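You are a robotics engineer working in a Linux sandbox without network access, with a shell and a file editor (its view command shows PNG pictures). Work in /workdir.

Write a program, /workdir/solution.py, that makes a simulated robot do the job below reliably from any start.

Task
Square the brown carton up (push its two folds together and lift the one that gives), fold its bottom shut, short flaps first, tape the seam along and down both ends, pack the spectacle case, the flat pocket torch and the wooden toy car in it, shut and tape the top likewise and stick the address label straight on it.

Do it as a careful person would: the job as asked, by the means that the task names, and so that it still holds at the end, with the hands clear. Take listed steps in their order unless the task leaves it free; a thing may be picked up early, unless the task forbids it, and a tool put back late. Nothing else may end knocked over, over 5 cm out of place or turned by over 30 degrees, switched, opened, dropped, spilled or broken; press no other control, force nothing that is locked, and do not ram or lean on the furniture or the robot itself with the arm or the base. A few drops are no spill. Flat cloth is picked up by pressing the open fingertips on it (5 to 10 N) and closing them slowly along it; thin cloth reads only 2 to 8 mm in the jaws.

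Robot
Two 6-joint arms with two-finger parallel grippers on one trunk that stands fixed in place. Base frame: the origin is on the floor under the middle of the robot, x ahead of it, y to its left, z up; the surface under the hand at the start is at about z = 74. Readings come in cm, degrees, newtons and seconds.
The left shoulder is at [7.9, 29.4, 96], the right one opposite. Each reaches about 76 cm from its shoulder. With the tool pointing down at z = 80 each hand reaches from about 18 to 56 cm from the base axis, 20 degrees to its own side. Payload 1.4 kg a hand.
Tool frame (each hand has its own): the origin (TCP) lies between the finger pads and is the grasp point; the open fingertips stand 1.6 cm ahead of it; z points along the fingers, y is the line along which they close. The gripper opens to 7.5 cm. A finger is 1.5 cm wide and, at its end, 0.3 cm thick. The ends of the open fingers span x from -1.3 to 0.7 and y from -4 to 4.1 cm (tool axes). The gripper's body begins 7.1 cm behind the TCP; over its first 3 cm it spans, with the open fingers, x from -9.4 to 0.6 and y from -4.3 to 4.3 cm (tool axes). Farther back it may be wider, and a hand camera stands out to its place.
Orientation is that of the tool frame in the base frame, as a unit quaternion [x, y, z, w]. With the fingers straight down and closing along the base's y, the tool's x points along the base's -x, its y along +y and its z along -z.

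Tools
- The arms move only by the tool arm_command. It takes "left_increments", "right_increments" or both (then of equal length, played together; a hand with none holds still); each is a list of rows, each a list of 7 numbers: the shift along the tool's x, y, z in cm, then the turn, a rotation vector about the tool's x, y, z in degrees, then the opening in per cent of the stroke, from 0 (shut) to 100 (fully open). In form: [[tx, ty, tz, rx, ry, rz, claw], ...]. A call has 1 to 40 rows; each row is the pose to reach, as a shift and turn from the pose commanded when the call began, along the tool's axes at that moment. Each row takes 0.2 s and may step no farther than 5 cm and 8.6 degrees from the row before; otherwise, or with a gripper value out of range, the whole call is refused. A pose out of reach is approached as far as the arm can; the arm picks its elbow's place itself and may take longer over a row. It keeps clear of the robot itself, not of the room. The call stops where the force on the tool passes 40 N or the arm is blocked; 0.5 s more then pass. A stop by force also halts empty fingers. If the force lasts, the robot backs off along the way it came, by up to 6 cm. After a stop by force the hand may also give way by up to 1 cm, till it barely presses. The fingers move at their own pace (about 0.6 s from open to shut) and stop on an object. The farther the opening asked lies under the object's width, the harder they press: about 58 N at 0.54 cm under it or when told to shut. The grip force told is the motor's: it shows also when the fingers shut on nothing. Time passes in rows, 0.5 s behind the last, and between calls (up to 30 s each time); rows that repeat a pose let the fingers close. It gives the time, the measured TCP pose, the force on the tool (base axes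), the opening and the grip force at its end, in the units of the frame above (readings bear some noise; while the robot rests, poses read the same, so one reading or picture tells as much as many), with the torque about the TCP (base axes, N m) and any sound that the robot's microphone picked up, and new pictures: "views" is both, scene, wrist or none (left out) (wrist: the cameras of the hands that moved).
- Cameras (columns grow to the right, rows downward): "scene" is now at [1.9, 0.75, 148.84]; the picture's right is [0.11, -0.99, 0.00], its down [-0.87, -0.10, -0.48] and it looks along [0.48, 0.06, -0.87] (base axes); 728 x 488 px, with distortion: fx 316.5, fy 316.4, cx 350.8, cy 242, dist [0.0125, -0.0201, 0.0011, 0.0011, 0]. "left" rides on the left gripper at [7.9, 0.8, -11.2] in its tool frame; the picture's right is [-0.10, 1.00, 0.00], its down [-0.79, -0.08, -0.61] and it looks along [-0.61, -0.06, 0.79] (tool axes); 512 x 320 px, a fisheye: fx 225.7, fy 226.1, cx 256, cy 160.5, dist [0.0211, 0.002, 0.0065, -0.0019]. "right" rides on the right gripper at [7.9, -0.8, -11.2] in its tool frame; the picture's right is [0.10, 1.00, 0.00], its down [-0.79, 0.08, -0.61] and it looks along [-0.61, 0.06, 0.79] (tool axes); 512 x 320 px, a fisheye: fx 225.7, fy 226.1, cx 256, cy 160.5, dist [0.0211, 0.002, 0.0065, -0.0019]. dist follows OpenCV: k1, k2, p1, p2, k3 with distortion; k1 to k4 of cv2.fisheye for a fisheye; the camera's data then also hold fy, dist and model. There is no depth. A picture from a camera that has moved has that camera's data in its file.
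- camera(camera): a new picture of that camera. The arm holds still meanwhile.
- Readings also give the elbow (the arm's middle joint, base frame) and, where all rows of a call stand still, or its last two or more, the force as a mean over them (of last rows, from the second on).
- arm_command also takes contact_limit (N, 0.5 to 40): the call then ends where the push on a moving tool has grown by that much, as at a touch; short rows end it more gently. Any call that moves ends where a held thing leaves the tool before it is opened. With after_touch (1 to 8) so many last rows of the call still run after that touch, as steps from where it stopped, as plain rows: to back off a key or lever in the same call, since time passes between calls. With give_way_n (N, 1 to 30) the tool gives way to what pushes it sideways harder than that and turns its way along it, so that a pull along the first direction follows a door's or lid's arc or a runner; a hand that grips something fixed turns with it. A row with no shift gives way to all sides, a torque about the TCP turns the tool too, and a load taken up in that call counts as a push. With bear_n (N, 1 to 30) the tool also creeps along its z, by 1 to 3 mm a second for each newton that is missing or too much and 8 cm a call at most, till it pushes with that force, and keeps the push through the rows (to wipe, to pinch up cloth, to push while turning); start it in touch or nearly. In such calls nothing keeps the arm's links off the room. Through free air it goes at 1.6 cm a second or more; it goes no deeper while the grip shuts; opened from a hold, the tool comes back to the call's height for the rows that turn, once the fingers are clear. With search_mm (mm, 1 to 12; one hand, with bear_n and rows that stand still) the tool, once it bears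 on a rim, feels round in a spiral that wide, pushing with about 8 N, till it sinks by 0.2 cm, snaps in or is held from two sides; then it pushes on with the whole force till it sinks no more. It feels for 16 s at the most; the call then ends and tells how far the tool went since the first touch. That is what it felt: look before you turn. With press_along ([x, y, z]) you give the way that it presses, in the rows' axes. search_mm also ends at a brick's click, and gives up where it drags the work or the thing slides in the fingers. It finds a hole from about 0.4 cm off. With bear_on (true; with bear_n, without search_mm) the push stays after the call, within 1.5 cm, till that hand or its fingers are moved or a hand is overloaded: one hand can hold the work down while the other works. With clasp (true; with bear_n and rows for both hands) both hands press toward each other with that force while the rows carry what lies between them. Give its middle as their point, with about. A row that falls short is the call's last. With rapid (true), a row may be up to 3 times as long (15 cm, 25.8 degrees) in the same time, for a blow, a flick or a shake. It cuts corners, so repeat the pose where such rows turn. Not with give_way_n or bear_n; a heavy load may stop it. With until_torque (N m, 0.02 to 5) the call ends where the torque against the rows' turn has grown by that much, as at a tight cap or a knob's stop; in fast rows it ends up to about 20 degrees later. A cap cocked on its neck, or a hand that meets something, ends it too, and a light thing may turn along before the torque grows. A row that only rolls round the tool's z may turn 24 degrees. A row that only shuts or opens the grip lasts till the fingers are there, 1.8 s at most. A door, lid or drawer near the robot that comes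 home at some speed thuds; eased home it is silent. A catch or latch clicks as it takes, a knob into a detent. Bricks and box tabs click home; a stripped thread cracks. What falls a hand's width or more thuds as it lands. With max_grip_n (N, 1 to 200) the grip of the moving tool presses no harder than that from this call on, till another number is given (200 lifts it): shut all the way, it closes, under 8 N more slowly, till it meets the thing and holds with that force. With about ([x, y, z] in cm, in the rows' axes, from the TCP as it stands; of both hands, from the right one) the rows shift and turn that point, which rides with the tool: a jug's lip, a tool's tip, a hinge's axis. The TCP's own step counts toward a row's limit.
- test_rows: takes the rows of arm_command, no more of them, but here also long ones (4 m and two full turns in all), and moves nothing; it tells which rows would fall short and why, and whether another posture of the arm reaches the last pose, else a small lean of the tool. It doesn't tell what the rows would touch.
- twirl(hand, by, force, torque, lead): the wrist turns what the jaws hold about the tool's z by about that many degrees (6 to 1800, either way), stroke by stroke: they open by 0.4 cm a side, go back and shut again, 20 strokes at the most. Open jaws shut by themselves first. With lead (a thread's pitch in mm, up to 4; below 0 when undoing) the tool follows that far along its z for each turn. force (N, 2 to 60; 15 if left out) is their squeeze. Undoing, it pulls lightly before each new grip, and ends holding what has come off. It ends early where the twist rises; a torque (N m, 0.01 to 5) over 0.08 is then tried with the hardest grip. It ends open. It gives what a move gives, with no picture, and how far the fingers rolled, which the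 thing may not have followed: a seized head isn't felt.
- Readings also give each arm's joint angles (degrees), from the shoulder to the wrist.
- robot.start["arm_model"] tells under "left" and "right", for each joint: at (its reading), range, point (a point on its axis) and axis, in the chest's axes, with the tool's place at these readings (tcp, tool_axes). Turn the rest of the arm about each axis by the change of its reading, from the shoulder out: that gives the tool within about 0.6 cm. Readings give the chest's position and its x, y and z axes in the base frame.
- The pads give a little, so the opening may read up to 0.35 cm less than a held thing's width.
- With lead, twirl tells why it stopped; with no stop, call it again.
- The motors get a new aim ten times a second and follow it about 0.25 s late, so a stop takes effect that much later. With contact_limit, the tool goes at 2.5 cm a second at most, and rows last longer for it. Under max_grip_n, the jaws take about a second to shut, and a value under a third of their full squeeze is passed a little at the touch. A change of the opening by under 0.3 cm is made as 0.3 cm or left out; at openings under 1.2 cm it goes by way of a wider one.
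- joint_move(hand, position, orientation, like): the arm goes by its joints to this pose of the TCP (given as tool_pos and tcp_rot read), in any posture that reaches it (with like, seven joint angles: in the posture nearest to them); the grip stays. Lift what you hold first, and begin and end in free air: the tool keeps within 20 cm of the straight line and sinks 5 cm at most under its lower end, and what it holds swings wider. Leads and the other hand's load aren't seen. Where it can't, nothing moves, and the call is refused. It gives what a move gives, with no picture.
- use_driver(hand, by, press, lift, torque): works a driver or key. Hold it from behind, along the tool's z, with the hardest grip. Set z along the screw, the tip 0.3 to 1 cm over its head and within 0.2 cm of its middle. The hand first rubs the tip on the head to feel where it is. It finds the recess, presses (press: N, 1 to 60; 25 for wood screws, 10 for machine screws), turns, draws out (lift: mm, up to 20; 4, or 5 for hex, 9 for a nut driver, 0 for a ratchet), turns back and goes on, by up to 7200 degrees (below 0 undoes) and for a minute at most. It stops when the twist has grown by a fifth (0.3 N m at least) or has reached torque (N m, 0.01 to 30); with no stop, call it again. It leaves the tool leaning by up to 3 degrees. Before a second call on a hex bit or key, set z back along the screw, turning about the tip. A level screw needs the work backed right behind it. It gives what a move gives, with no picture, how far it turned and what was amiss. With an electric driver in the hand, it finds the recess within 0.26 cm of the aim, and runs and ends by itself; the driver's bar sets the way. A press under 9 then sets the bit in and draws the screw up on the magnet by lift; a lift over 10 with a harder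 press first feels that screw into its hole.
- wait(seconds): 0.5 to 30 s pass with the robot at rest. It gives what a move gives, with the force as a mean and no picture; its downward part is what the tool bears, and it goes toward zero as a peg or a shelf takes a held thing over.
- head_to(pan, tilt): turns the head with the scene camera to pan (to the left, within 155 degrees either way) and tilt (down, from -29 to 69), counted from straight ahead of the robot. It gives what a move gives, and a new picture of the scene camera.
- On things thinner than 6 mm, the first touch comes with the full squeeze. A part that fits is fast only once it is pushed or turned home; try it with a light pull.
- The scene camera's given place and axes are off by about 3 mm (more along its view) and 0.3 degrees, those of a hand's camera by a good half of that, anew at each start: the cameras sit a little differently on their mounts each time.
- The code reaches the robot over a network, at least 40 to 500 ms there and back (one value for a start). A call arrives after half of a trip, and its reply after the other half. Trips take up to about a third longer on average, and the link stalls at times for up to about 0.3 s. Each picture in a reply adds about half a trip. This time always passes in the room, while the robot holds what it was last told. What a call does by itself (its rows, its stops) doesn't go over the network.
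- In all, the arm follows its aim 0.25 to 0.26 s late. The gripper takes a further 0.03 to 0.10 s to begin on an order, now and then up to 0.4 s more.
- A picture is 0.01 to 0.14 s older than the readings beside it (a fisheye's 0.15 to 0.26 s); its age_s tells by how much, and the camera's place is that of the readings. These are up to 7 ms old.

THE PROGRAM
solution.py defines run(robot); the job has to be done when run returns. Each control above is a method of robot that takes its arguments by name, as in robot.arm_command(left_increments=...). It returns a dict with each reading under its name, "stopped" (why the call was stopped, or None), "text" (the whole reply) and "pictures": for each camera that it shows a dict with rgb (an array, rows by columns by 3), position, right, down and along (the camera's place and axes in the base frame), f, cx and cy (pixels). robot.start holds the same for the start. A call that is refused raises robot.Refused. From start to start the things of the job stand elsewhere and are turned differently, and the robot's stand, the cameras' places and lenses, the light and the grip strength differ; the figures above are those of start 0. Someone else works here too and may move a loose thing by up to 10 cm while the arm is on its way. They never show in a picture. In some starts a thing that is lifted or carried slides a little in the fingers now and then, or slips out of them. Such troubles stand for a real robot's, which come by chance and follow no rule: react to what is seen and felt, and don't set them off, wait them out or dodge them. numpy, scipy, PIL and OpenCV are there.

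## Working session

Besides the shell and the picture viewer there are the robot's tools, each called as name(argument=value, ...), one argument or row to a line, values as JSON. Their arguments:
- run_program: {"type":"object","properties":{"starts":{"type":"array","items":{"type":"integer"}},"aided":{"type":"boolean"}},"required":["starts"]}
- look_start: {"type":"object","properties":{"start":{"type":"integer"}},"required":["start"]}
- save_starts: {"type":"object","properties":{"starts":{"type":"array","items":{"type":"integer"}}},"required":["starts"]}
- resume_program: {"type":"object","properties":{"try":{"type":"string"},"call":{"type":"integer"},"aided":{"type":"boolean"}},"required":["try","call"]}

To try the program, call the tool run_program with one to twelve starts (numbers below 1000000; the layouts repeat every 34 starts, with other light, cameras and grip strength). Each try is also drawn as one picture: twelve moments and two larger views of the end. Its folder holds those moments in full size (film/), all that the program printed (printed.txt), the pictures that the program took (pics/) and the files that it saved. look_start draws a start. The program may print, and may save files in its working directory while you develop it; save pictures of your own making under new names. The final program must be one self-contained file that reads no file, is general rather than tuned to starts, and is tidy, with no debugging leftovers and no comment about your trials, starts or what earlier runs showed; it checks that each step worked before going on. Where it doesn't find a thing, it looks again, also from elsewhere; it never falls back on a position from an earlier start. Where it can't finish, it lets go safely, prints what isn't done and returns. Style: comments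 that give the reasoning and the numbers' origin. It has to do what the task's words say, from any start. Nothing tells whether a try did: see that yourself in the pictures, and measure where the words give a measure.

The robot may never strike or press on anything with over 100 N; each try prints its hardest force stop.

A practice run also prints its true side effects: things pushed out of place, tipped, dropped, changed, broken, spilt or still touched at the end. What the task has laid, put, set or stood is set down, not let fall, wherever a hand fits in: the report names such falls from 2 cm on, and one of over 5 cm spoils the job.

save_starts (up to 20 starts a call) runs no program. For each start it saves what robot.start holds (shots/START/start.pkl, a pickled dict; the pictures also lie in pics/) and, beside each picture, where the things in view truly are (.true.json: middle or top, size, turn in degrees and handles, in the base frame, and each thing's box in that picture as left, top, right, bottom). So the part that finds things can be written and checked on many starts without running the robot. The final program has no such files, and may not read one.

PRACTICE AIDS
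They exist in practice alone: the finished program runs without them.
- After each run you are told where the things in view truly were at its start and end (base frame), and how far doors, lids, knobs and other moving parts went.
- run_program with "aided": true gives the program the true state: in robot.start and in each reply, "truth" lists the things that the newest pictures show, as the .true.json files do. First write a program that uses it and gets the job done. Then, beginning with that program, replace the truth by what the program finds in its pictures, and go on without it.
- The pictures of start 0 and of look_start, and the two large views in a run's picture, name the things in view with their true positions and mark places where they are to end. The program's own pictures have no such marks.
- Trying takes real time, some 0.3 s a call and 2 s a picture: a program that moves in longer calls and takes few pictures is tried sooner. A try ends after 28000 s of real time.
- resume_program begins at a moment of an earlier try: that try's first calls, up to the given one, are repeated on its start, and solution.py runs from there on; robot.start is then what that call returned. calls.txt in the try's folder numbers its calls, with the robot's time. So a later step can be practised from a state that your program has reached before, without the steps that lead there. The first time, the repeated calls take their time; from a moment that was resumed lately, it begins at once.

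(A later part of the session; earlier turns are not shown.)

run_program(
  starts=[64,65,66,67,77,80,90,74,68,70,71,75],
  aided=true,
)

```text
start 64: the program ran to its end; ended at 1460 s after 719 calls; force stops 0; side effects: none; picture: runs/082_start64/film.png
truly, at the start (base frame, cm): brown carton middle [36.6, -23.4, 74.2], turned -97.0 degrees; spectacle case middle [37.4, 24.3, 75.7], turned 76.0 degrees; brown carton inside top [32.2, -22.8, 82.3], turned -97.0 degrees; flat pocket torch middle [43.5, 5.5, 75.5], turned 52.0 degrees; wooden toy car middle [24.6, 6.3, 75.9], turned -63.0 degrees; address label middle [56.5, 8.0, 81.5], turned -90.0 degrees; brown carton left bottom flap middle [28.3, -19.3, 74.8], turned to 0.0 degrees (shut 90.0, open 0.0); brown carton front bottom flap middle [27.6, -22.3, 74.2], turned to 0.0 degrees (shut 90.0, open 0.0); brown carton left wall middle [37.0, -20.4, 74.8], turned to 2.0 degrees (shut 90.0, open 0.0); brown carton back bottom flap middle [25.7, -38.1, 75.1], turned to 0.0 degrees (shut 90.0, open 0.0); brown carton back wall middle [34.7, -39.2, 75.1], turned to 178.0 degrees (shut 90.0, open 0.0); brown carton left top flap middle [45.7, -21.4, 74.8], turned to 0.0 degrees (shut 90.0, open 0.0); brown carton front top flap middle [45.7, -24.5, 74.2], turned to 0.0 degrees (shut 90.0, open 0.0); brown carton back top flap middle [43.8, -40.3, 75.1], turned to 0.0 degrees (shut 90.0, open 0.0); blue tape gun middle [40.4, -61.6, 76.9], turned 10.0 degrees
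truly, at the end (base frame, cm): brown carton middle [49.0, -13.4, 79.2], turned -42.0 degrees; flat pocket torch middle [41.2, -22.7, 79.6], turned 138.0 degrees; wooden toy car middle [47.6, -16.5, 76.4], turned -40.0 degrees; address label middle [45.4, -16.0, 84.5], turned -133.0 degrees; blue tape gun middle [41.0, -61.9, 76.9], turned 8.0 degrees
truly, parts that move: brown carton left bottom flap turns from 90 (shut) to 0 (open) degrees: 0 at the start, -1.3 to 90 on the way, 89.7 at the end; brown carton front bottom flap turns from 90 (shut) to 0 (open) degrees: 0 at the start, -39 to 90.3 on the way, 89.9 at the end; brown carton left wall turns from 90 (shut) to 0 (open) degrees: 2 at the start, 2 to 135 on the way, 90.5 at the end; brown carton back bottom flap turns from 90 (shut) to 0 (open) degrees: 0 at the start, -14.1 to 90.3 on the way, 89.9 at the end; brown carton back wall turns from 90 (shut) to 0 (open) degrees: 178 at the start, 45 to 178 on the way, 89.5 at the end; brown carton left top flap turns from 90 (shut) to 0 (open) degrees: 0 at the start, -1.6 to 90 on the way, 90 at the end; brown carton front top flap turns from 90 (shut) to 0 (open) degrees: 0 at the start, -36.5 to 90.3 on the way, 90.1 at the end; brown carton back top flap turns from 90 (shut) to 0 (open) degrees: 0 at the start, -38.6 to 90.3 on the way, 90.3 at the end

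start 65: the program ran to its end; ended at 1858 s after 814 calls; force stops 0; side effects: none; picture: runs/082_start65/film.png
truly, at the start (base frame, cm): brown carton middle [38.7, -13.1, 74.2], turned -83.0 degrees; spectacle case middle [27.6, 12.1, 75.7], turned 70.0 degrees; brown carton inside top [34.3, -13.7, 82.3], turned -83.0 degrees; flat pocket torch middle [40.7, 8.6, 75.5], turned -23.0 degrees; wooden toy car middle [26.6, 29.7, 75.9], turned 135.0 degrees; address label middle [53.0, 15.4, 81.5], turned -109.0 degrees; brown carton left wall middle [38.4, -10.2, 74.8], turned to 2.0 degrees (shut 90.0, open 0.0); brown carton left bottom flap middle [29.7, -11.2, 74.8], turned to 0.0 degrees (shut 90.0, open 0.0); brown carton front bottom flap middle [29.7, -14.2, 74.2], turned to 0.0 degrees (shut 90.0, open 0.0); brown carton back wall middle [40.6, -29.0, 75.1], turned to 178.0 degrees (shut 90.0, open 0.0); brown carton back bottom flap middle [31.5, -30.1, 75.1], turned to 0.0 degrees (shut 90.0, open 0.0); brown carton left top flap middle [47.1, -9.2, 74.8], turned to 0.0 degrees (shut 90.0, open 0.0); brown carton front top flap middle [47.8, -12.1, 74.2], turned to 0.0 degrees (shut 90.0, open 0.0); brown carton back top flap middle [49.6, -28.0, 75.1], turned to 0.0 degrees (shut 90.0, open 0.0); label feeder middle [55.5, 14.5, 77.7], turned -109.0 degrees; carton leaflet middle [72.1, -25.1, 87.3], turned -83.0 degrees
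truly, at the end (base frame, cm): wooden toy car middle [46.0, -17.8, 76.4], turned -51.0 degrees; blue tape gun middle [42.0, -61.0, 76.9], turned 21.0 degrees; brown carton back wall middle [36.4, -24.1, 79.2], turned to 90.4 degrees (shut 90.0, open 0.0)
truly, parts that move: brown carton left wall turns from 90 (shut) to 0 (open) degrees: 2 at the start, 2 to 130.7 on the way, 89.6 at the end; brown carton left bottom flap turns from 90 (shut) to 0 (open) degrees: 0 at the start, 0 to 97.2 on the way, 89.7 at the end; brown carton front bottom flap turns from 90 (shut) to 0 (open) degrees: 0 at the start, -37.3 to 90.3 on the way, 89.9 at the end; brown carton back wall turns from 90 (shut) to 0 (open) degrees: 178 at the start, 49.3 to 178 on the way, 90.4 at the end; brown carton back bottom flap turns from 90 (shut) to 0 (open) degrees: 0 at the start, -15.8 to 90.3 on the way, 90 at the end; brown carton left top flap turns from 90 (shut) to 0 (open) degrees: 0 at the start, -1.1 to 90.4 on the way, 89.9 at the end; brown carton front top flap turns from 90 (shut) to 0 (open) degrees: 0 at the start, -36 to 90.3 on the way, 90.1 at the end; brown carton back top flap turns from 90 (shut) to 0 (open) degrees: 0 at the start, -37.2 to 90.3 on the way, 90.2 at the end

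start 66: the program ran to its end; ended at 793 s after 366 calls; force stops 0; side effects: none; picture: runs/082_start66/film.png
truly, at the start (base frame, cm): brown carton middle [51.9, -22.9, 74.2], turned -88.0 degrees; spectacle case middle [47.7, 3.0, 75.7], turned -125.0 degrees; brown carton inside top [47.4, -23.0, 82.3], turned -88.0 degrees; flat pocket torch middle [71.0, -21.0, 75.5], turned 137.0 degrees; wooden toy car middle [36.2, -2.2, 75.9], turned 99.0 degrees; address label middle [75.4, 1.1, 81.5], turned -80.0 degrees; brown carton front bottom flap middle [42.8, -23.2, 74.2], turned to 0.0 degrees (shut 90.0, open 0.0); brown carton left bottom flap middle [43.0, -20.2, 74.8], turned to 0.0 degrees (shut 90.0, open 0.0); brown carton back bottom flap middle [43.5, -39.2, 75.1], turned to 0.0 degrees (shut 90.0, open 0.0); brown carton left wall middle [51.8, -19.8, 74.8], turned to 2.0 degrees (shut 90.0, open 0.0); brown carton back wall middle [52.6, -38.8, 75.1], turned to 178.0 degrees (shut 90.0, open 0.0); brown carton left top flap middle [60.5, -19.5, 74.8], turned to 0.0 degrees (shut 90.0, open 0.0); brown carton front top flap middle [61.0, -22.5, 74.2], turned to 0.0 degrees (shut 90.0, open 0.0); brown carton back top flap middle [61.7, -38.4, 75.1], turned to 0.0 degrees (shut 90.0, open 0.0)
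truly, at the end (base frame, cm): brown carton middle [35.5, -18.7, 90.5], turned -20.0 degrees; spectacle case middle [45.9, 8.4, 75.7], turned 180.0 degrees; brown carton inside top [36.9, -14.5, 82.4], turned -20.0 degrees; flat pocket torch middle [71.0, -21.0, 75.5], turned 137.0 degrees; wooden toy car middle [36.9, 17.2, 75.9], turned 90.0 degrees; address label middle [75.4, 1.1, 81.5], turned -80.0 degrees; brown carton front top flap middle [32.4, -27.3, 90.5], turned to 0.8 degrees (shut 90.0, open 0.0); brown carton left top flap middle [22.0, -23.2, 82.3], turned to -0.2 degrees (shut 90.0, open 0.0)
truly, parts that move: brown carton front bottom flap turns from 90 (shut) to 0 (open) degrees: 0 at the start, -38.2 to 90.3 on the way, 90.2 at the end; brown carton left bottom flap turns from 90 (shut) to 0 (open) degrees: 0 at the start, 0 to 99.1 on the way, 89.9 at the end; brown carton back bottom flap turns from 90 (shut) to 0 (open) degrees: 0 at the start, -10.9 to 90.3 on the way, 90.2 at the end; brown carton left wall turns from 90 (shut) to 0 (open) degrees: 2 at the start, 2 to 132.8 on the way, 89.7 at the end; brown carton back wall turns from 90 (shut) to 0 (open) degrees: 178 at the start, 47.2 to 178 on the way, 90.3 at the end; brown carton left top flap turns from 90 (shut) to 0 (open) degrees: 0 at the start, -0.2 to 0 on the way, -0.2 at the end; brown carton front top flap turns from 90 (shut) to 0 (open) degrees: 0 at the start, -1.6 to 6.5 on the way, 0.8 at the end; brown carton back top flap turns from 90 (shut) to 0 (open) degrees: 0 at the start, -1 to 8.7 on the way, 0.5 at the end

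start 67: the program ran to its end; ended at 1730 s after 764 calls; force stops 1, the hardest at 40 N; side effects: none; picture: runs/082_start67/film.png
truly, at the start (base frame, cm): brown carton middle [33.8, -20.0, 74.2], turned -84.0 degrees; spectacle case middle [32.7, 26.8, 75.7], turned -47.0 degrees; brown carton inside top [29.3, -20.4, 82.3], turned -84.0 degrees; flat pocket torch middle [35.4, 6.6, 75.5], turned -49.0 degrees; wooden toy car middle [46.5, 1.2, 75.9], turned 109.0 degrees; address label middle [58.1, 9.4, 81.5], turned -88.0 degrees; brown carton left bottom flap middle [24.8, -17.8, 74.8], turned to 0.0 degrees (shut 90.0, open 0.0); brown carton left wall middle [33.5, -17.0, 74.8], turned to 2.0 degrees (shut 90.0, open 0.0); brown carton front bottom flap middle [24.7, -20.9, 74.2], turned to 0.0 degrees (shut 90.0, open 0.0); brown carton left top flap middle [42.1, -16.1, 74.8], turned to 0.0 degrees (shut 90.0, open 0.0); brown carton front top flap middle [42.8, -19.0, 74.2], turned to 0.0 degrees (shut 90.0, open 0.0); brown carton back bottom flap middle [26.3, -36.8, 75.1], turned to 0.0 degrees (shut 90.0, open 0.0); brown carton back wall middle [35.4, -35.9, 75.1], turned to 178.0 degrees (shut 90.0, open 0.0); brown carton back top flap middle [44.4, -35.0, 75.1], turned to 0.0 degrees (shut 90.0, open 0.0)
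truly, at the end (base frame, cm): brown carton middle [47.3, -14.0, 79.2], turned -44.0 degrees; brown carton inside top [41.6, -19.9, 74.8], turned -44.0 degrees; flat pocket torch middle [38.4, -22.7, 79.6], turned -41.0 degrees; wooden toy car middle [44.9, -17.7, 76.4], turned 137.0 degrees
truly, parts that move: brown carton left bottom flap turns from 90 (shut) to 0 (open) degrees: 0 at the start, -5.6 to 102.3 on the way, 89.7 at the end; brown carton left wall turns from 90 (shut) to 0 (open) degrees: 2 at the start, 2 to 135 on the way, 88.8 at the end; brown carton front bottom flap turns from 90 (shut) to 0 (open) degrees: 0 at the start, -38.2 to 90.3 on the way, 90 at the end; brown carton left top flap turns from 90 (shut) to 0 (open) degrees: 0 at the start, -1.9 to 90 on the way, 89.7 at the end; brown carton front top flap turns from 90 (shut) to 0 (open) degrees: 0 at the start, -38.3 to 90.3 on the way, 89.9 at the end; brown carton back bottom flap turns from 90 (shut) to 0 (open) degrees: 0 at the start, -16 to 90.3 on the way, 90 at the end; brown carton back wall turns from 90 (shut) to 0 (open) degrees: 178 at the start, 45 to 178 on the way, 91.2 at the end; brown carton back top flap turns from 90 (shut) to 0 (open) degrees: 0 at the start, -37 to 90.3 on the way, 89 at the end

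start 77: the program ran to its end; ended at 517 s after 241 calls; force stops 1, the hardest at 42 N; side effects: none; picture: runs/082_start77/film.png
truly, at the start (base frame, cm): brown carton middle [34.7, -10.1, 74.2], turned -88.0 degrees; spectacle case middle [27.8, 28.4, 75.7], turned 161.0 degrees; brown carton inside top [30.3, -10.3, 82.3], turned -88.0 degrees; flat pocket torch middle [48.2, 21.3, 75.5], turned 55.0 degrees; wooden toy car middle [35.1, 13.2, 75.9], turned -26.0 degrees; address label middle [59.4, 11.4, 81.5], turned -82.0 degrees; brown carton left bottom flap middle [25.9, -7.4, 74.8], turned to 0.0 degrees (shut 90.0, open 0.0); brown carton front bottom flap middle [25.6, -10.4, 74.2], turned to 0.0 degrees (shut 90.0, open 0.0); brown carton left wall middle [34.6, -7.1, 74.8], turned to 2.0 degrees (shut 90.0, open 0.0); label feeder middle [62.0, 11.8, 77.7], turned -82.0 degrees; brown carton left top flap middle [43.4, -6.8, 74.8], turned to 0.0 degrees (shut 90.0, open 0.0); brown carton back bottom flap middle [26.2, -26.4, 75.1], turned to 0.0 degrees (shut 90.0, open 0.0); brown carton front top flap middle [43.9, -9.8, 74.2], turned to 0.0 degrees (shut 90.0, open 0.0); brown carton back wall middle [35.3, -26.1, 75.1], turned to 178.0 degrees (shut 90.0, open 0.0); brown carton back top flap middle [44.4, -25.8, 75.1], turned to 0.0 degrees (shut 90.0, open 0.0)
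truly, at the end (base frame, cm): brown carton middle [29.9, -32.0, 87.1], turned -42.0 degrees; spectacle case middle [27.8, 28.4, 75.7], turned 161.0 degrees; brown carton inside top [35.4, -25.9, 91.6], turned -42.0 degrees; flat pocket torch middle [48.2, 21.3, 75.5], turned 55.0 degrees; wooden toy car middle [28.1, 18.8, 75.9], turned -31.0 degrees; address label middle [59.4, 11.4, 81.5], turned -82.0 degrees; brown carton front bottom flap middle [29.9, -31.9, 96.3], turned to 0.6 degrees (shut 90.0, open 0.0); brown carton front top flap middle [29.9, -32.0, 78.0], turned to -0.4 degrees (shut 90.0, open 0.0); brown carton left bottom flap middle [29.5, -20.8, 94.5], turned to 48.6 degrees (shut 90.0, open 0.0)
truly, parts that move: brown carton left bottom flap turns from 90 (shut) to 0 (open) degrees: 0 at the start, -1.1 to 84.7 on the way, 48.6 at the end; brown carton front bottom flap turns from 90 (shut) to 0 (open) degrees: 0 at the start, -5.5 to 3.4 on the way, 0.6 at the end; brown carton left wall turns from 90 (shut) to 0 (open) degrees: 2 at the start, 2 to 129.6 on the way, 87.3 at the end; brown carton left top flap turns from 90 (shut) to 0 (open) degrees: 0 at the start, -1.7 to 0 on the way, -1.1 at the end; brown carton back bottom flap turns from 90 (shut) to 0 (open) degrees: 0 at the start, -16 to 4.5 on the way, -0.3 at the end; brown carton front top flap turns from 90 (shut) to 0 (open) degrees: 0 at the start, -2 to 9.7 on the way, -0.4 at the end; brown carton back wall turns from 90 (shut) to 0 (open) degrees: 178 at the start, 50.4 to 178 on the way, 92.7 at the end; brown carton back top flap turns from 90 (shut) to 0 (open) degrees: 0 at the start, -1.1 to 0.9 on the way, 0 at the end

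start 80: the program ran to its end; ended at 2726 s after 1284 calls; force stops 0; side effects: none; picture: runs/082_start80/film.png
truly, at the start (base frame, cm): brown carton middle [34.3, -13.2, 74.2], turned -73.0 degrees; spectacle case middle [32.4, 22.1, 75.7], turned 146.0 degrees; brown carton inside top [30.0, -14.4, 82.3], turned -73.0 degrees; flat pocket torch middle [46.6, 5.8, 75.5], turned 14.0 degrees; wooden toy car middle [46.5, 17.5, 75.9], turned 98.0 degrees; address label middle [61.7, 6.5, 81.5], turned -76.0 degrees; brown carton left wall middle [33.4, -10.3, 74.8], turned to 2.0 degrees (shut 90.0, open 0.0); brown carton left bottom flap middle [25.1, -12.8, 74.8], turned to 0.0 degrees (shut 90.0, open 0.0); brown carton front bottom flap middle [25.6, -15.8, 74.2], turned to 0.0 degrees (shut 90.0, open 0.0); brown carton left top flap middle [41.8, -7.8, 74.8], turned to 0.0 degrees (shut 90.0, open 0.0); brown carton front top flap middle [43.1, -10.5, 74.2], turned to 0.0 degrees (shut 90.0, open 0.0); brown carton back wall middle [38.9, -28.5, 75.1], turned to 178.0 degrees (shut 90.0, open 0.0); brown carton back bottom flap middle [30.1, -31.1, 75.1], turned to 0.0 degrees (shut 90.0, open 0.0); brown carton back top flap middle [47.6, -25.8, 75.1], turned to 0.0 degrees (shut 90.0, open 0.0); label feeder middle [64.2, 7.1, 77.7], turned -76.0 degrees; carton leaflet middle [63.9, -29.6, 87.3], turned -89.0 degrees
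truly, at the end (base frame, cm): brown carton middle [36.1, -25.6, 87.1], turned -44.0 degrees; spectacle case middle [28.0, 27.0, 75.7], turned 32.0 degrees; flat pocket torch middle [54.9, 20.7, 75.5], turned 62.0 degrees; wooden toy car middle [45.9, 27.3, 75.9], turned 93.0 degrees; blue tape gun middle [38.0, -63.9, 76.9], turned -6.0 degrees; brown carton front bottom flap middle [38.9, -22.7, 92.2], turned to 90.2 degrees (shut 90.0, open 0.0); brown carton front top flap middle [36.0, -25.7, 78.0], turned to -0.9 degrees (shut 90.0, open 0.0)
truly, parts that move: brown carton left wall turns from 90 (shut) to 0 (open) degrees: 2 at the start, 2 to 132.3 on the way, 88.8 at the end; brown carton left bottom flap turns from 90 (shut) to 0 (open) degrees: 0 at the start, -0.2 to 103.1 on the way, 90 at the end; brown carton front bottom flap turns from 90 (shut) to 0 (open) degrees: 0 at the start, -37.5 to 90.3 on the way, 90.2 at the end; brown carton left top flap turns from 90 (shut) to 0 (open) degrees: 0 at the start, -1.6 to 10.8 on the way, -0.8 at the end; brown carton front top flap turns from 90 (shut) to 0 (open) degrees: 0 at the start, -9.1 to 4.3 on the way, -0.9 at the end; brown carton back wall turns from 90 (shut) to 0 (open) degrees: 178 at the start, 47.7 to 178 on the way, 91.2 at the end; brown carton back bottom flap turns from 90 (shut) to 0 (open) degrees: 0 at the start, -26.9 to 90.3 on the way, 90.3 at the end; brown carton back top flap turns from 90 (shut) to 0 (open) degrees: 0 at the start, -2.1 to 8.8 on the way, 0.2 at the end

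start 90: the program ran to its end; ended at 1753 s after 901 calls; force stops 2, the hardest at 40 N; side effects: none; picture: runs/082_start90/film.png
truly, at the start (base frame, cm): brown carton middle [35.2, -26.7, 74.2], turned -87.0 degrees; spectacle case middle [49.1, 10.9, 75.7], turned 88.0 degrees; brown carton inside top [30.7, -27.0, 82.3], turned -87.0 degrees; flat pocket torch middle [44.0, -3.9, 75.5], turned -33.0 degrees; wooden toy car middle [30.1, 5.4, 75.9], turned 115.0 degrees; address label middle [60.7, -11.5, 81.5], turned -64.0 degrees; brown carton left wall middle [35.0, -23.7, 74.8], turned to 2.0 degrees (shut 90.0, open 0.0); brown carton left bottom flap middle [26.3, -24.2, 74.8], turned to 0.0 degrees (shut 90.0, open 0.0); brown carton front bottom flap middle [26.1, -27.3, 74.2], turned to 0.0 degrees (shut 90.0, open 0.0); brown carton left top flap middle [43.7, -23.2, 74.8], turned to 0.0 degrees (shut 90.0, open 0.0); brown carton front top flap middle [44.3, -26.2, 74.2], turned to 0.0 degrees (shut 90.0, open 0.0); brown carton back wall middle [36.1, -42.7, 75.1], turned to 178.0 degrees (shut 90.0, open 0.0); brown carton back bottom flap middle [27.0, -43.2, 75.1], turned to 0.0 degrees (shut 90.0, open 0.0); brown carton back top flap middle [45.3, -42.1, 75.1], turned to 0.0 degrees (shut 90.0, open 0.0); label feeder middle [63.0, -10.3, 77.7], turned -64.0 degrees
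truly, at the end (base frame, cm): brown carton middle [37.7, -17.7, 79.3], turned -34.0 degrees; wooden toy car middle [36.6, -20.6, 76.4], turned -35.0 degrees; address label middle [64.9, -9.2, 81.5], turned -89.0 degrees; brown carton back top flap middle [30.2, -29.0, 87.3], turned to 43.5 degrees (shut 90.0, open 0.0); brown carton back wall middle [28.6, -31.3, 79.2], turned to 90.5 degrees (shut 90.0, open 0.0); brown carton left top flap middle [27.3, -20.4, 84.2], turned to 86.1 degrees (shut 90.0, open 0.0); brown carton right top flap middle [39.0, -28.5, 84.1], turned to 87.0 degrees (shut 90.0, open 0.0); brown carton left wall middle [23.9, -18.2, 79.2], turned to 89.5 degrees (shut 90.0, open 0.0)
truly, parts that move: brown carton left wall turns from 90 (shut) to 0 (open) degrees: 2 at the start, 2 to 128.5 on the way, 89.5 at the end; brown carton left bottom flap turns from 90 (shut) to 0 (open) degrees: 0 at the start, -7.7 to 93.1 on the way, 89.7 at the end; brown carton front bottom flap turns from 90 (shut) to 0 (open) degrees: 0 at the start, -39.4 to 90.3 on the way, 89.9 at the end; brown carton left top flap turns from 90 (shut) to 0 (open) degrees: 0 at the start, -2.2 to 109 on the way, 86.1 at the end; brown carton front top flap turns from 90 (shut) to 0 (open) degrees: 0 at the start, -37.3 to 76.3 on the way, 12 at the end; brown carton back wall turns from 90 (shut) to 0 (open) degrees: 178 at the start, 51.5 to 178 on the way, 90.5 at the end; brown carton back bottom flap turns from 90 (shut) to 0 (open) degrees: 0 at the start, -16.9 to 90.3 on the way, 89.9 at the end; brown carton back top flap turns from 90 (shut) to 0 (open) degrees: 0 at the start, -38.7 to 79.6 on the way, 43.5 at the end

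start 74: the program ran to its end; ended at 780 s after 353 calls; force stops 1, the hardest at 47 N; side effects: none; picture: runs/082_start74/film.png
truly, at the start (base frame, cm): brown carton middle [36.3, -18.0, 74.2], turned -95.0 degrees; spectacle case middle [40.3, 21.2, 75.7], turned 163.0 degrees; brown carton inside top [31.8, -17.6, 82.3], turned -95.0 degrees; flat pocket torch middle [40.4, 8.8, 75.5], turned -33.0 degrees; wooden toy car middle [28.7, 5.3, 75.9], turned 79.0 degrees; address label middle [58.6, -5.7, 81.5], turned -94.0 degrees; brown carton left wall middle [36.5, -15.0, 74.8], turned to 2.0 degrees (shut 90.0, open 0.0); brown carton left bottom flap middle [27.8, -14.3, 74.8], turned to 0.0 degrees (shut 90.0, open 0.0); brown carton front bottom flap middle [27.2, -17.3, 74.2], turned to 0.0 degrees (shut 90.0, open 0.0); brown carton left top flap middle [45.2, -15.8, 74.8], turned to 0.0 degrees (shut 90.0, open 0.0); brown carton front top flap middle [45.4, -18.8, 74.2], turned to 0.0 degrees (shut 90.0, open 0.0); brown carton back wall middle [34.9, -34.0, 75.1], turned to 178.0 degrees (shut 90.0, open 0.0); brown carton back bottom flap middle [25.8, -33.2, 75.1], turned to 0.0 degrees (shut 90.0, open 0.0); brown carton back top flap middle [44.0, -34.7, 75.1], turned to 0.0 degrees (shut 90.0, open 0.0); label feeder middle [61.2, -5.9, 77.7], turned -94.0 degrees
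truly, at the end (base frame, cm): brown carton middle [21.7, -13.9, 87.1], turned -66.0 degrees; spectacle case middle [40.3, 21.2, 75.7], turned 163.0 degrees; flat pocket torch middle [40.4, 8.8, 75.5], turned -33.0 degrees; wooden toy car middle [28.2, 6.2, 75.9], turned 70.0 degrees; address label middle [58.6, -5.7, 81.5], turned -94.0 degrees
truly, parts that move: brown carton left wall turns from 90 (shut) to 0 (open) degrees: 2 at the start, 2 to 134 on the way, 88.9 at the end; brown carton left bottom flap turns from 90 (shut) to 0 (open) degrees: 0 at the start, -0.4 to 90 on the way, 89.9 at the end; brown carton front bottom flap turns from 90 (shut) to 0 (open) degrees: 0 at the start, -37.4 to 90.3 on the way, 90.2 at the end; brown carton left top flap turns from 90 (shut) to 0 (open) degrees: 0 at the start, -0.6 to 0.4 on the way, 0.4 at the end; brown carton front top flap turns from 90 (shut) to 0 (open) degrees: 0 at the start, -0.3 to 4.7 on the way, 3.4 at the end; brown carton back wall turns from 90 (shut) to 0 (open) degrees: 178 at the start, 46 to 178 on the way, 91.1 at the end; brown carton back bottom flap turns from 90 (shut) to 0 (open) degrees: 0 at the start, -13.4 to 90.2 on the way, 90.2 at the end; brown carton back top flap turns from 90 (shut) to 0 (open) degrees: 0 at the start, -0.2 to 4 on the way, 1 at the end

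start 68: the program ran to its end; ended at 637 s after 319 calls; force stops 2, the hardest at 185 N; side effects: none; picture: runs/082_start68/film.png
truly, at the start (base frame, cm): brown carton middle [37.0, -12.0, 74.2], turned -90.0 degrees; spectacle case middle [32.8, 26.2, 75.7], turned -44.0 degrees; brown carton inside top [32.5, -12.0, 82.3], turned -90.0 degrees; flat pocket torch middle [51.1, 25.9, 75.5], turned 157.0 degrees; wooden toy car middle [27.4, 6.9, 75.9], turned -165.0 degrees; address label middle [56.5, 13.0, 81.5], turned -90.0 degrees; brown carton left bottom flap middle [28.3, -9.0, 74.8], turned to 0.0 degrees (shut 90.0, open 0.0); brown carton left wall middle [37.0, -9.0, 74.8], turned to 2.0 degrees (shut 90.0, open 0.0); brown carton front bottom flap middle [27.9, -12.0, 74.2], turned to 0.0 degrees (shut 90.0, open 0.0); brown carton left top flap middle [45.7, -9.0, 74.8], turned to 0.0 degrees (shut 90.0, open 0.0); brown carton front top flap middle [46.1, -12.0, 74.2], turned to 0.0 degrees (shut 90.0, open 0.0); brown carton back bottom flap middle [27.9, -28.0, 75.1], turned to 0.0 degrees (shut 90.0, open 0.0); brown carton back wall middle [37.0, -28.0, 75.1], turned to 178.0 degrees (shut 90.0, open 0.0); brown carton back top flap middle [46.1, -28.0, 75.1], turned to 0.0 degrees (shut 90.0, open 0.0); label feeder middle [59.1, 13.0, 77.7], turned -90.0 degrees
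truly, at the end (base frame, cm): brown carton middle [43.3, -4.6, 85.4], turned 173.0 degrees; spectacle case middle [32.8, 26.2, 75.7], turned -44.0 degrees; wooden toy car middle [25.6, 15.1, 75.9], turned -96.0 degrees; blue tape gun middle [41.9, -55.7, 76.9], turned 6.0 degrees
truly, parts that move: brown carton left bottom flap turns from 90 (shut) to 0 (open) degrees: 0 at the start, 0 to 100.7 on the way, 90 at the end; brown carton left wall turns from 90 (shut) to 0 (open) degrees: 2 at the start, 2 to 134.2 on the way, 90.3 at the end; brown carton front bottom flap turns from 90 (shut) to 0 (open) degrees: 0 at the start, -37.6 to 90.3 on the way, 90.2 at the end; brown carton left top flap turns from 90 (shut) to 0 (open) degrees: 0 at the start, -0.7 to 1.3 on the way, 1.3 at the end; brown carton front top flap turns from 90 (shut) to 0 (open) degrees: 0 at the start, -4.2 to 3.4 on the way, -1.2 at the end; brown carton back bottom flap turns from 90 (shut) to 0 (open) degrees: 0 at the start, -12.2 to 90.3 on the way, 90.3 at the end; brown carton back wall turns from 90 (shut) to 0 (open) degrees: 178 at the start, 45.8 to 178 on the way, 89.7 at the end; brown carton back top flap turns from 90 (shut) to 0 (open) degrees: 0 at the start, -0.1 to 18.6 on the way, 5.9 at the end

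start 70: the program ran to its end; ended at 487 s after 242 calls; force stops 0; side effects: none; picture: runs/082_start70/film.png
truly, at the start (base frame, cm): spectacle case middle [51.0, 19.5, 75.7], turned 174.0 degrees; brown carton inside top [49.5, -17.8, 82.3], turned -90.0 degrees; flat pocket torch middle [39.0, 1.5, 75.5], turned 166.0 degrees; wooden toy car middle [28.2, 8.7, 75.9], turned -93.0 degrees; address label middle [52.3, 5.1, 81.5], turned -94.0 degrees; label feeder middle [54.9, 5.0, 77.7], turned -94.0 degrees; brown carton left bottom flap middle [45.3, -14.7, 74.8], turned to 0.0 degrees (shut 90.0, open 0.0); brown carton front bottom flap middle [44.9, -17.8, 74.2], turned to 0.0 degrees (shut 90.0, open 0.0); brown carton back bottom flap middle [44.8, -33.7, 75.1], turned to 0.0 degrees (shut 90.0, open 0.0); brown carton left wall middle [54.0, -14.8, 74.8], turned to 2.0 degrees (shut 90.0, open 0.0); brown carton back wall middle [53.9, -33.8, 75.1], turned to 178.0 degrees (shut 90.0, open 0.0); brown carton left top flap middle [62.8, -14.8, 74.8], turned to 0.0 degrees (shut 90.0, open 0.0); brown carton front top flap middle [63.1, -17.8, 74.2], turned to 0.0 degrees (shut 90.0, open 0.0)
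truly, at the end (base frame, cm): brown carton middle [34.8, -34.3, 87.1], turned -30.0 degrees; spectacle case middle [51.0, 19.5, 75.7], turned 174.0 degrees; brown carton inside top [38.8, -27.2, 91.6], turned -30.0 degrees; flat pocket torch middle [39.4, 10.4, 75.5], turned 147.0 degrees; wooden toy car middle [28.2, 8.7, 75.9], turned -93.0 degrees; address label middle [52.3, 5.1, 81.5], turned -94.0 degrees; brown carton front bottom flap middle [34.1, -35.4, 96.1], turned to -18.4 degrees (shut 90.0, open 0.0); brown carton left bottom flap middle [32.8, -24.0, 92.2], turned to 85.2 degrees (shut 90.0, open 0.0); brown carton front top flap middle [34.8, -34.3, 78.0], turned to 0.8 degrees (shut 90.0, open 0.0); brown carton left wall middle [29.3, -21.8, 87.1], turned to 87.6 degrees (shut 90.0, open 0.0); brown carton right bottom flap middle [45.3, -30.7, 91.9], turned to 88.8 degrees (shut 90.0, open 0.0); blue tape gun middle [42.6, -51.9, 76.9], turned 11.0 degrees; brown carton left top flap middle [29.3, -21.8, 78.4], turned to -1.1 degrees (shut 90.0, open 0.0); brown carton back bottom flap middle [41.8, -23.1, 94.8], turned to 50.1 degrees (shut 90.0, open 0.0)
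truly, parts that move: brown carton left bottom flap turns from 90 (shut) to 0 (open) degrees: 0 at the start, -6.3 to 96.5 on the way, 85.2 at the end; brown carton front bottom flap turns from 90 (shut) to 0 (open) degrees: 0 at the start, -39.3 to 1.1 on the way, -18.4 at the end; brown carton back bottom flap turns from 90 (shut) to 0 (open) degrees: 0 at the start, -12.2 to 90.3 on the way, 50.1 at the end; brown carton left wall turns from 90 (shut) to 0 (open) degrees: 2 at the start, 2 to 132.3 on the way, 87.6 at the end; brown carton back wall turns from 90 (shut) to 0 (open) degrees: 178 at the start, 47.7 to 178 on the way, 92.4 at the end; brown carton left top flap turns from 90 (shut) to 0 (open) degrees: 0 at the start, -1.2 to 0 on the way, -1.1 at the end; brown carton front top flap turns from 90 (shut) to 0 (open) degrees: 0 at the start, -2 to 4.6 on the way, 0.8 at the end; brown carton back top flap turns from 90 (shut) to 0 (open) degrees: 0 at the start, -1.1 to 1.8 on the way, 1 at the end

start 71: the program ran to its end; ended at 638 s after 287 calls; force stops 0; side effects: none; picture: runs/082_start71/film.png
truly, at the start (base frame, cm): brown carton middle [47.0, -17.0, 74.2], turned -90.0 degrees; spectacle case middle [41.6, 19.4, 75.7], turned -20.0 degrees; brown carton inside top [42.5, -17.0, 82.3], turned -90.0 degrees; flat pocket torch middle [54.1, 8.8, 75.5], turned -91.0 degrees; wooden toy car middle [31.1, 7.2, 75.9], turned 86.0 degrees; address label middle [66.5, 8.0, 81.5], turned -90.0 degrees; brown carton front bottom flap middle [37.9, -17.0, 74.2], turned to 0.0 degrees (shut 90.0, open 0.0); brown carton left bottom flap middle [38.3, -14.0, 74.8], turned to 0.0 degrees (shut 90.0, open 0.0);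 brown carton back bottom flap middle [37.9, -33.0, 75.1], turned to 0.0 degrees (shut 90.0, open 0.0); brown carton left wall middle [47.0, -14.0, 74.8], turned to 2.0 degrees (shut 90.0, open 0.0); brown carton back wall middle [47.0, -33.0, 75.1], turned to 178.0 degrees (shut 90.0, open 0.0); brown carton left top flap middle [55.7, -14.0, 74.8], turned to 0.0 degrees (shut 90.0, open 0.0); brown carton front top flap middle [56.1, -17.0, 74.2], turned to 0.0 degrees (shut 90.0, open 0.0); brown carton back top flap middle [56.1, -33.0, 75.1], turned to 0.0 degrees (shut 90.0, open 0.0)
truly, at the end (base frame, cm): brown carton middle [39.7, -25.9, 87.1], turned -39.0 degrees; spectacle case middle [41.6, 19.4, 75.7], turned -20.0 degrees; brown carton inside top [44.9, -19.6, 91.6], turned -39.0 degrees; flat pocket torch middle [54.1, 8.8, 75.5], turned -91.0 degrees; wooden toy car middle [31.1, 7.2, 75.9], turned 86.0 degrees; address label middle [66.5, 8.0, 81.5], turned -90.0 degrees
truly, parts that move: brown carton front bottom flap turns from 90 (shut) to 0 (open) degrees: 0 at the start, -39 to 90.3 on the way, 90.2 at the end; brown carton left bottom flap turns from 90 (shut) to 0 (open) degrees: 0 at the start, -0.6 to 94.1 on the way, 90 at the end; brown carton back bottom flap turns from 90 (shut) to 0 (open) degrees: 0 at the start, -10.9 to 90.3 on the way, 90.3 at the end; brown carton left wall turns from 90 (shut) to 0 (open) degrees: 2 at the start, 2 to 135 on the way, 89.7 at the end; brown carton back wall turns from 90 (shut) to 0 (open) degrees: 178 at the start, 45 to 178 on the way, 90.3 at the end; brown carton left top flap turns from 90 (shut) to 0 (open) degrees: 0 at the start, -0.3 to 0 on the way, -0.2 at the end; brown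 carton front top flap turns from 90 (shut) to 0 (open) degrees: 0 at the start, -1.6 to 3.1 on the way, 0.4 at the end; brown carton back top flap turns from 90 (shut) to 0 (open) degrees: 0 at the start, -0.9 to 1.1 on the way, 1 at the end

start 75: the program ran to its end; ended at 1636 s after 721 calls; force stops 0; side effects: none; picture: runs/082_start75/film.png
truly, at the start (base frame, cm): brown carton middle [46.8, -14.3, 74.2], turned -60.0 degrees; spectacle case middle [51.3, 24.5, 75.7], turned -100.0 degrees; brown carton inside top [43.0, -16.5, 82.3], turned -60.0 degrees; flat pocket torch middle [49.4, 6.7, 75.5], turned 129.0 degrees; wooden toy car middle [40.0, 25.6, 75.9], turned 18.0 degrees; address label middle [68.4, 10.2, 81.5], turned -63.0 degrees; brown carton left bottom flap middle [37.8, -16.1, 74.8], turned to 0.0 degrees (shut 90.0, open 0.0); brown carton front bottom flap middle [38.9, -18.9, 74.2], turned to 0.0 degrees (shut 90.0, open 0.0); brown carton left wall middle [45.3, -11.7, 74.8], turned to 2.0 degrees (shut 90.0, open 0.0); brown carton left top flap middle [52.9, -7.3, 74.8], turned to 0.0 degrees (shut 90.0, open 0.0); brown carton front top flap middle [54.7, -9.7, 74.2], turned to 0.0 degrees (shut 90.0, open 0.0); brown carton back bottom flap middle [46.9, -32.7, 75.1], turned to 0.0 degrees (shut 90.0, open 0.0); brown carton back wall middle [54.8, -28.1, 75.1], turned to 178.0 degrees (shut 90.0, open 0.0); brown carton back top flap middle [62.7, -23.6, 75.1], turned to 0.0 degrees (shut 90.0, open 0.0)
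truly, at the end (base frame, cm): flat pocket torch middle [44.0, -20.2, 79.6], turned -49.0 degrees; address label middle [48.7, -15.8, 84.5], turned -139.0 degrees
truly, parts that move: brown carton left bottom flap turns from 90 (shut) to 0 (open) degrees: 0 at the start, -6.8 to 93.6 on the way, 89.7 at the end; brown carton front bottom flap turns from 90 (shut) to 0 (open) degrees: 0 at the start, -38.3 to 90.3 on the way, 90 at the end; brown carton left wall turns from 90 (shut) to 0 (open) degrees: 2 at the start, 2 to 132.1 on the way, 89 at the end; brown carton left top flap turns from 90 (shut) to 0 (open) degrees: 0 at the start, -0.9 to 90.6 on the way, 90 at the end; brown carton front top flap turns from 90 (shut) to 0 (open) degrees: 0 at the start, -32.9 to 90.3 on the way, 90.1 at the end; brown carton back bottom flap turns from 90 (shut) to 0 (open) degrees: 0 at the start, -13.3 to 90.3 on the way, 90 at the end; brown carton back wall turns from 90 (shut) to 0 (open) degrees: 178 at the start, 47.9 to 178 on the way, 91 at the end; brown carton back top flap turns from 90 (shut) to 0 (open) degrees: 0 at the start, -38.1 to 90.3 on the way, 90.3 at the end
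```

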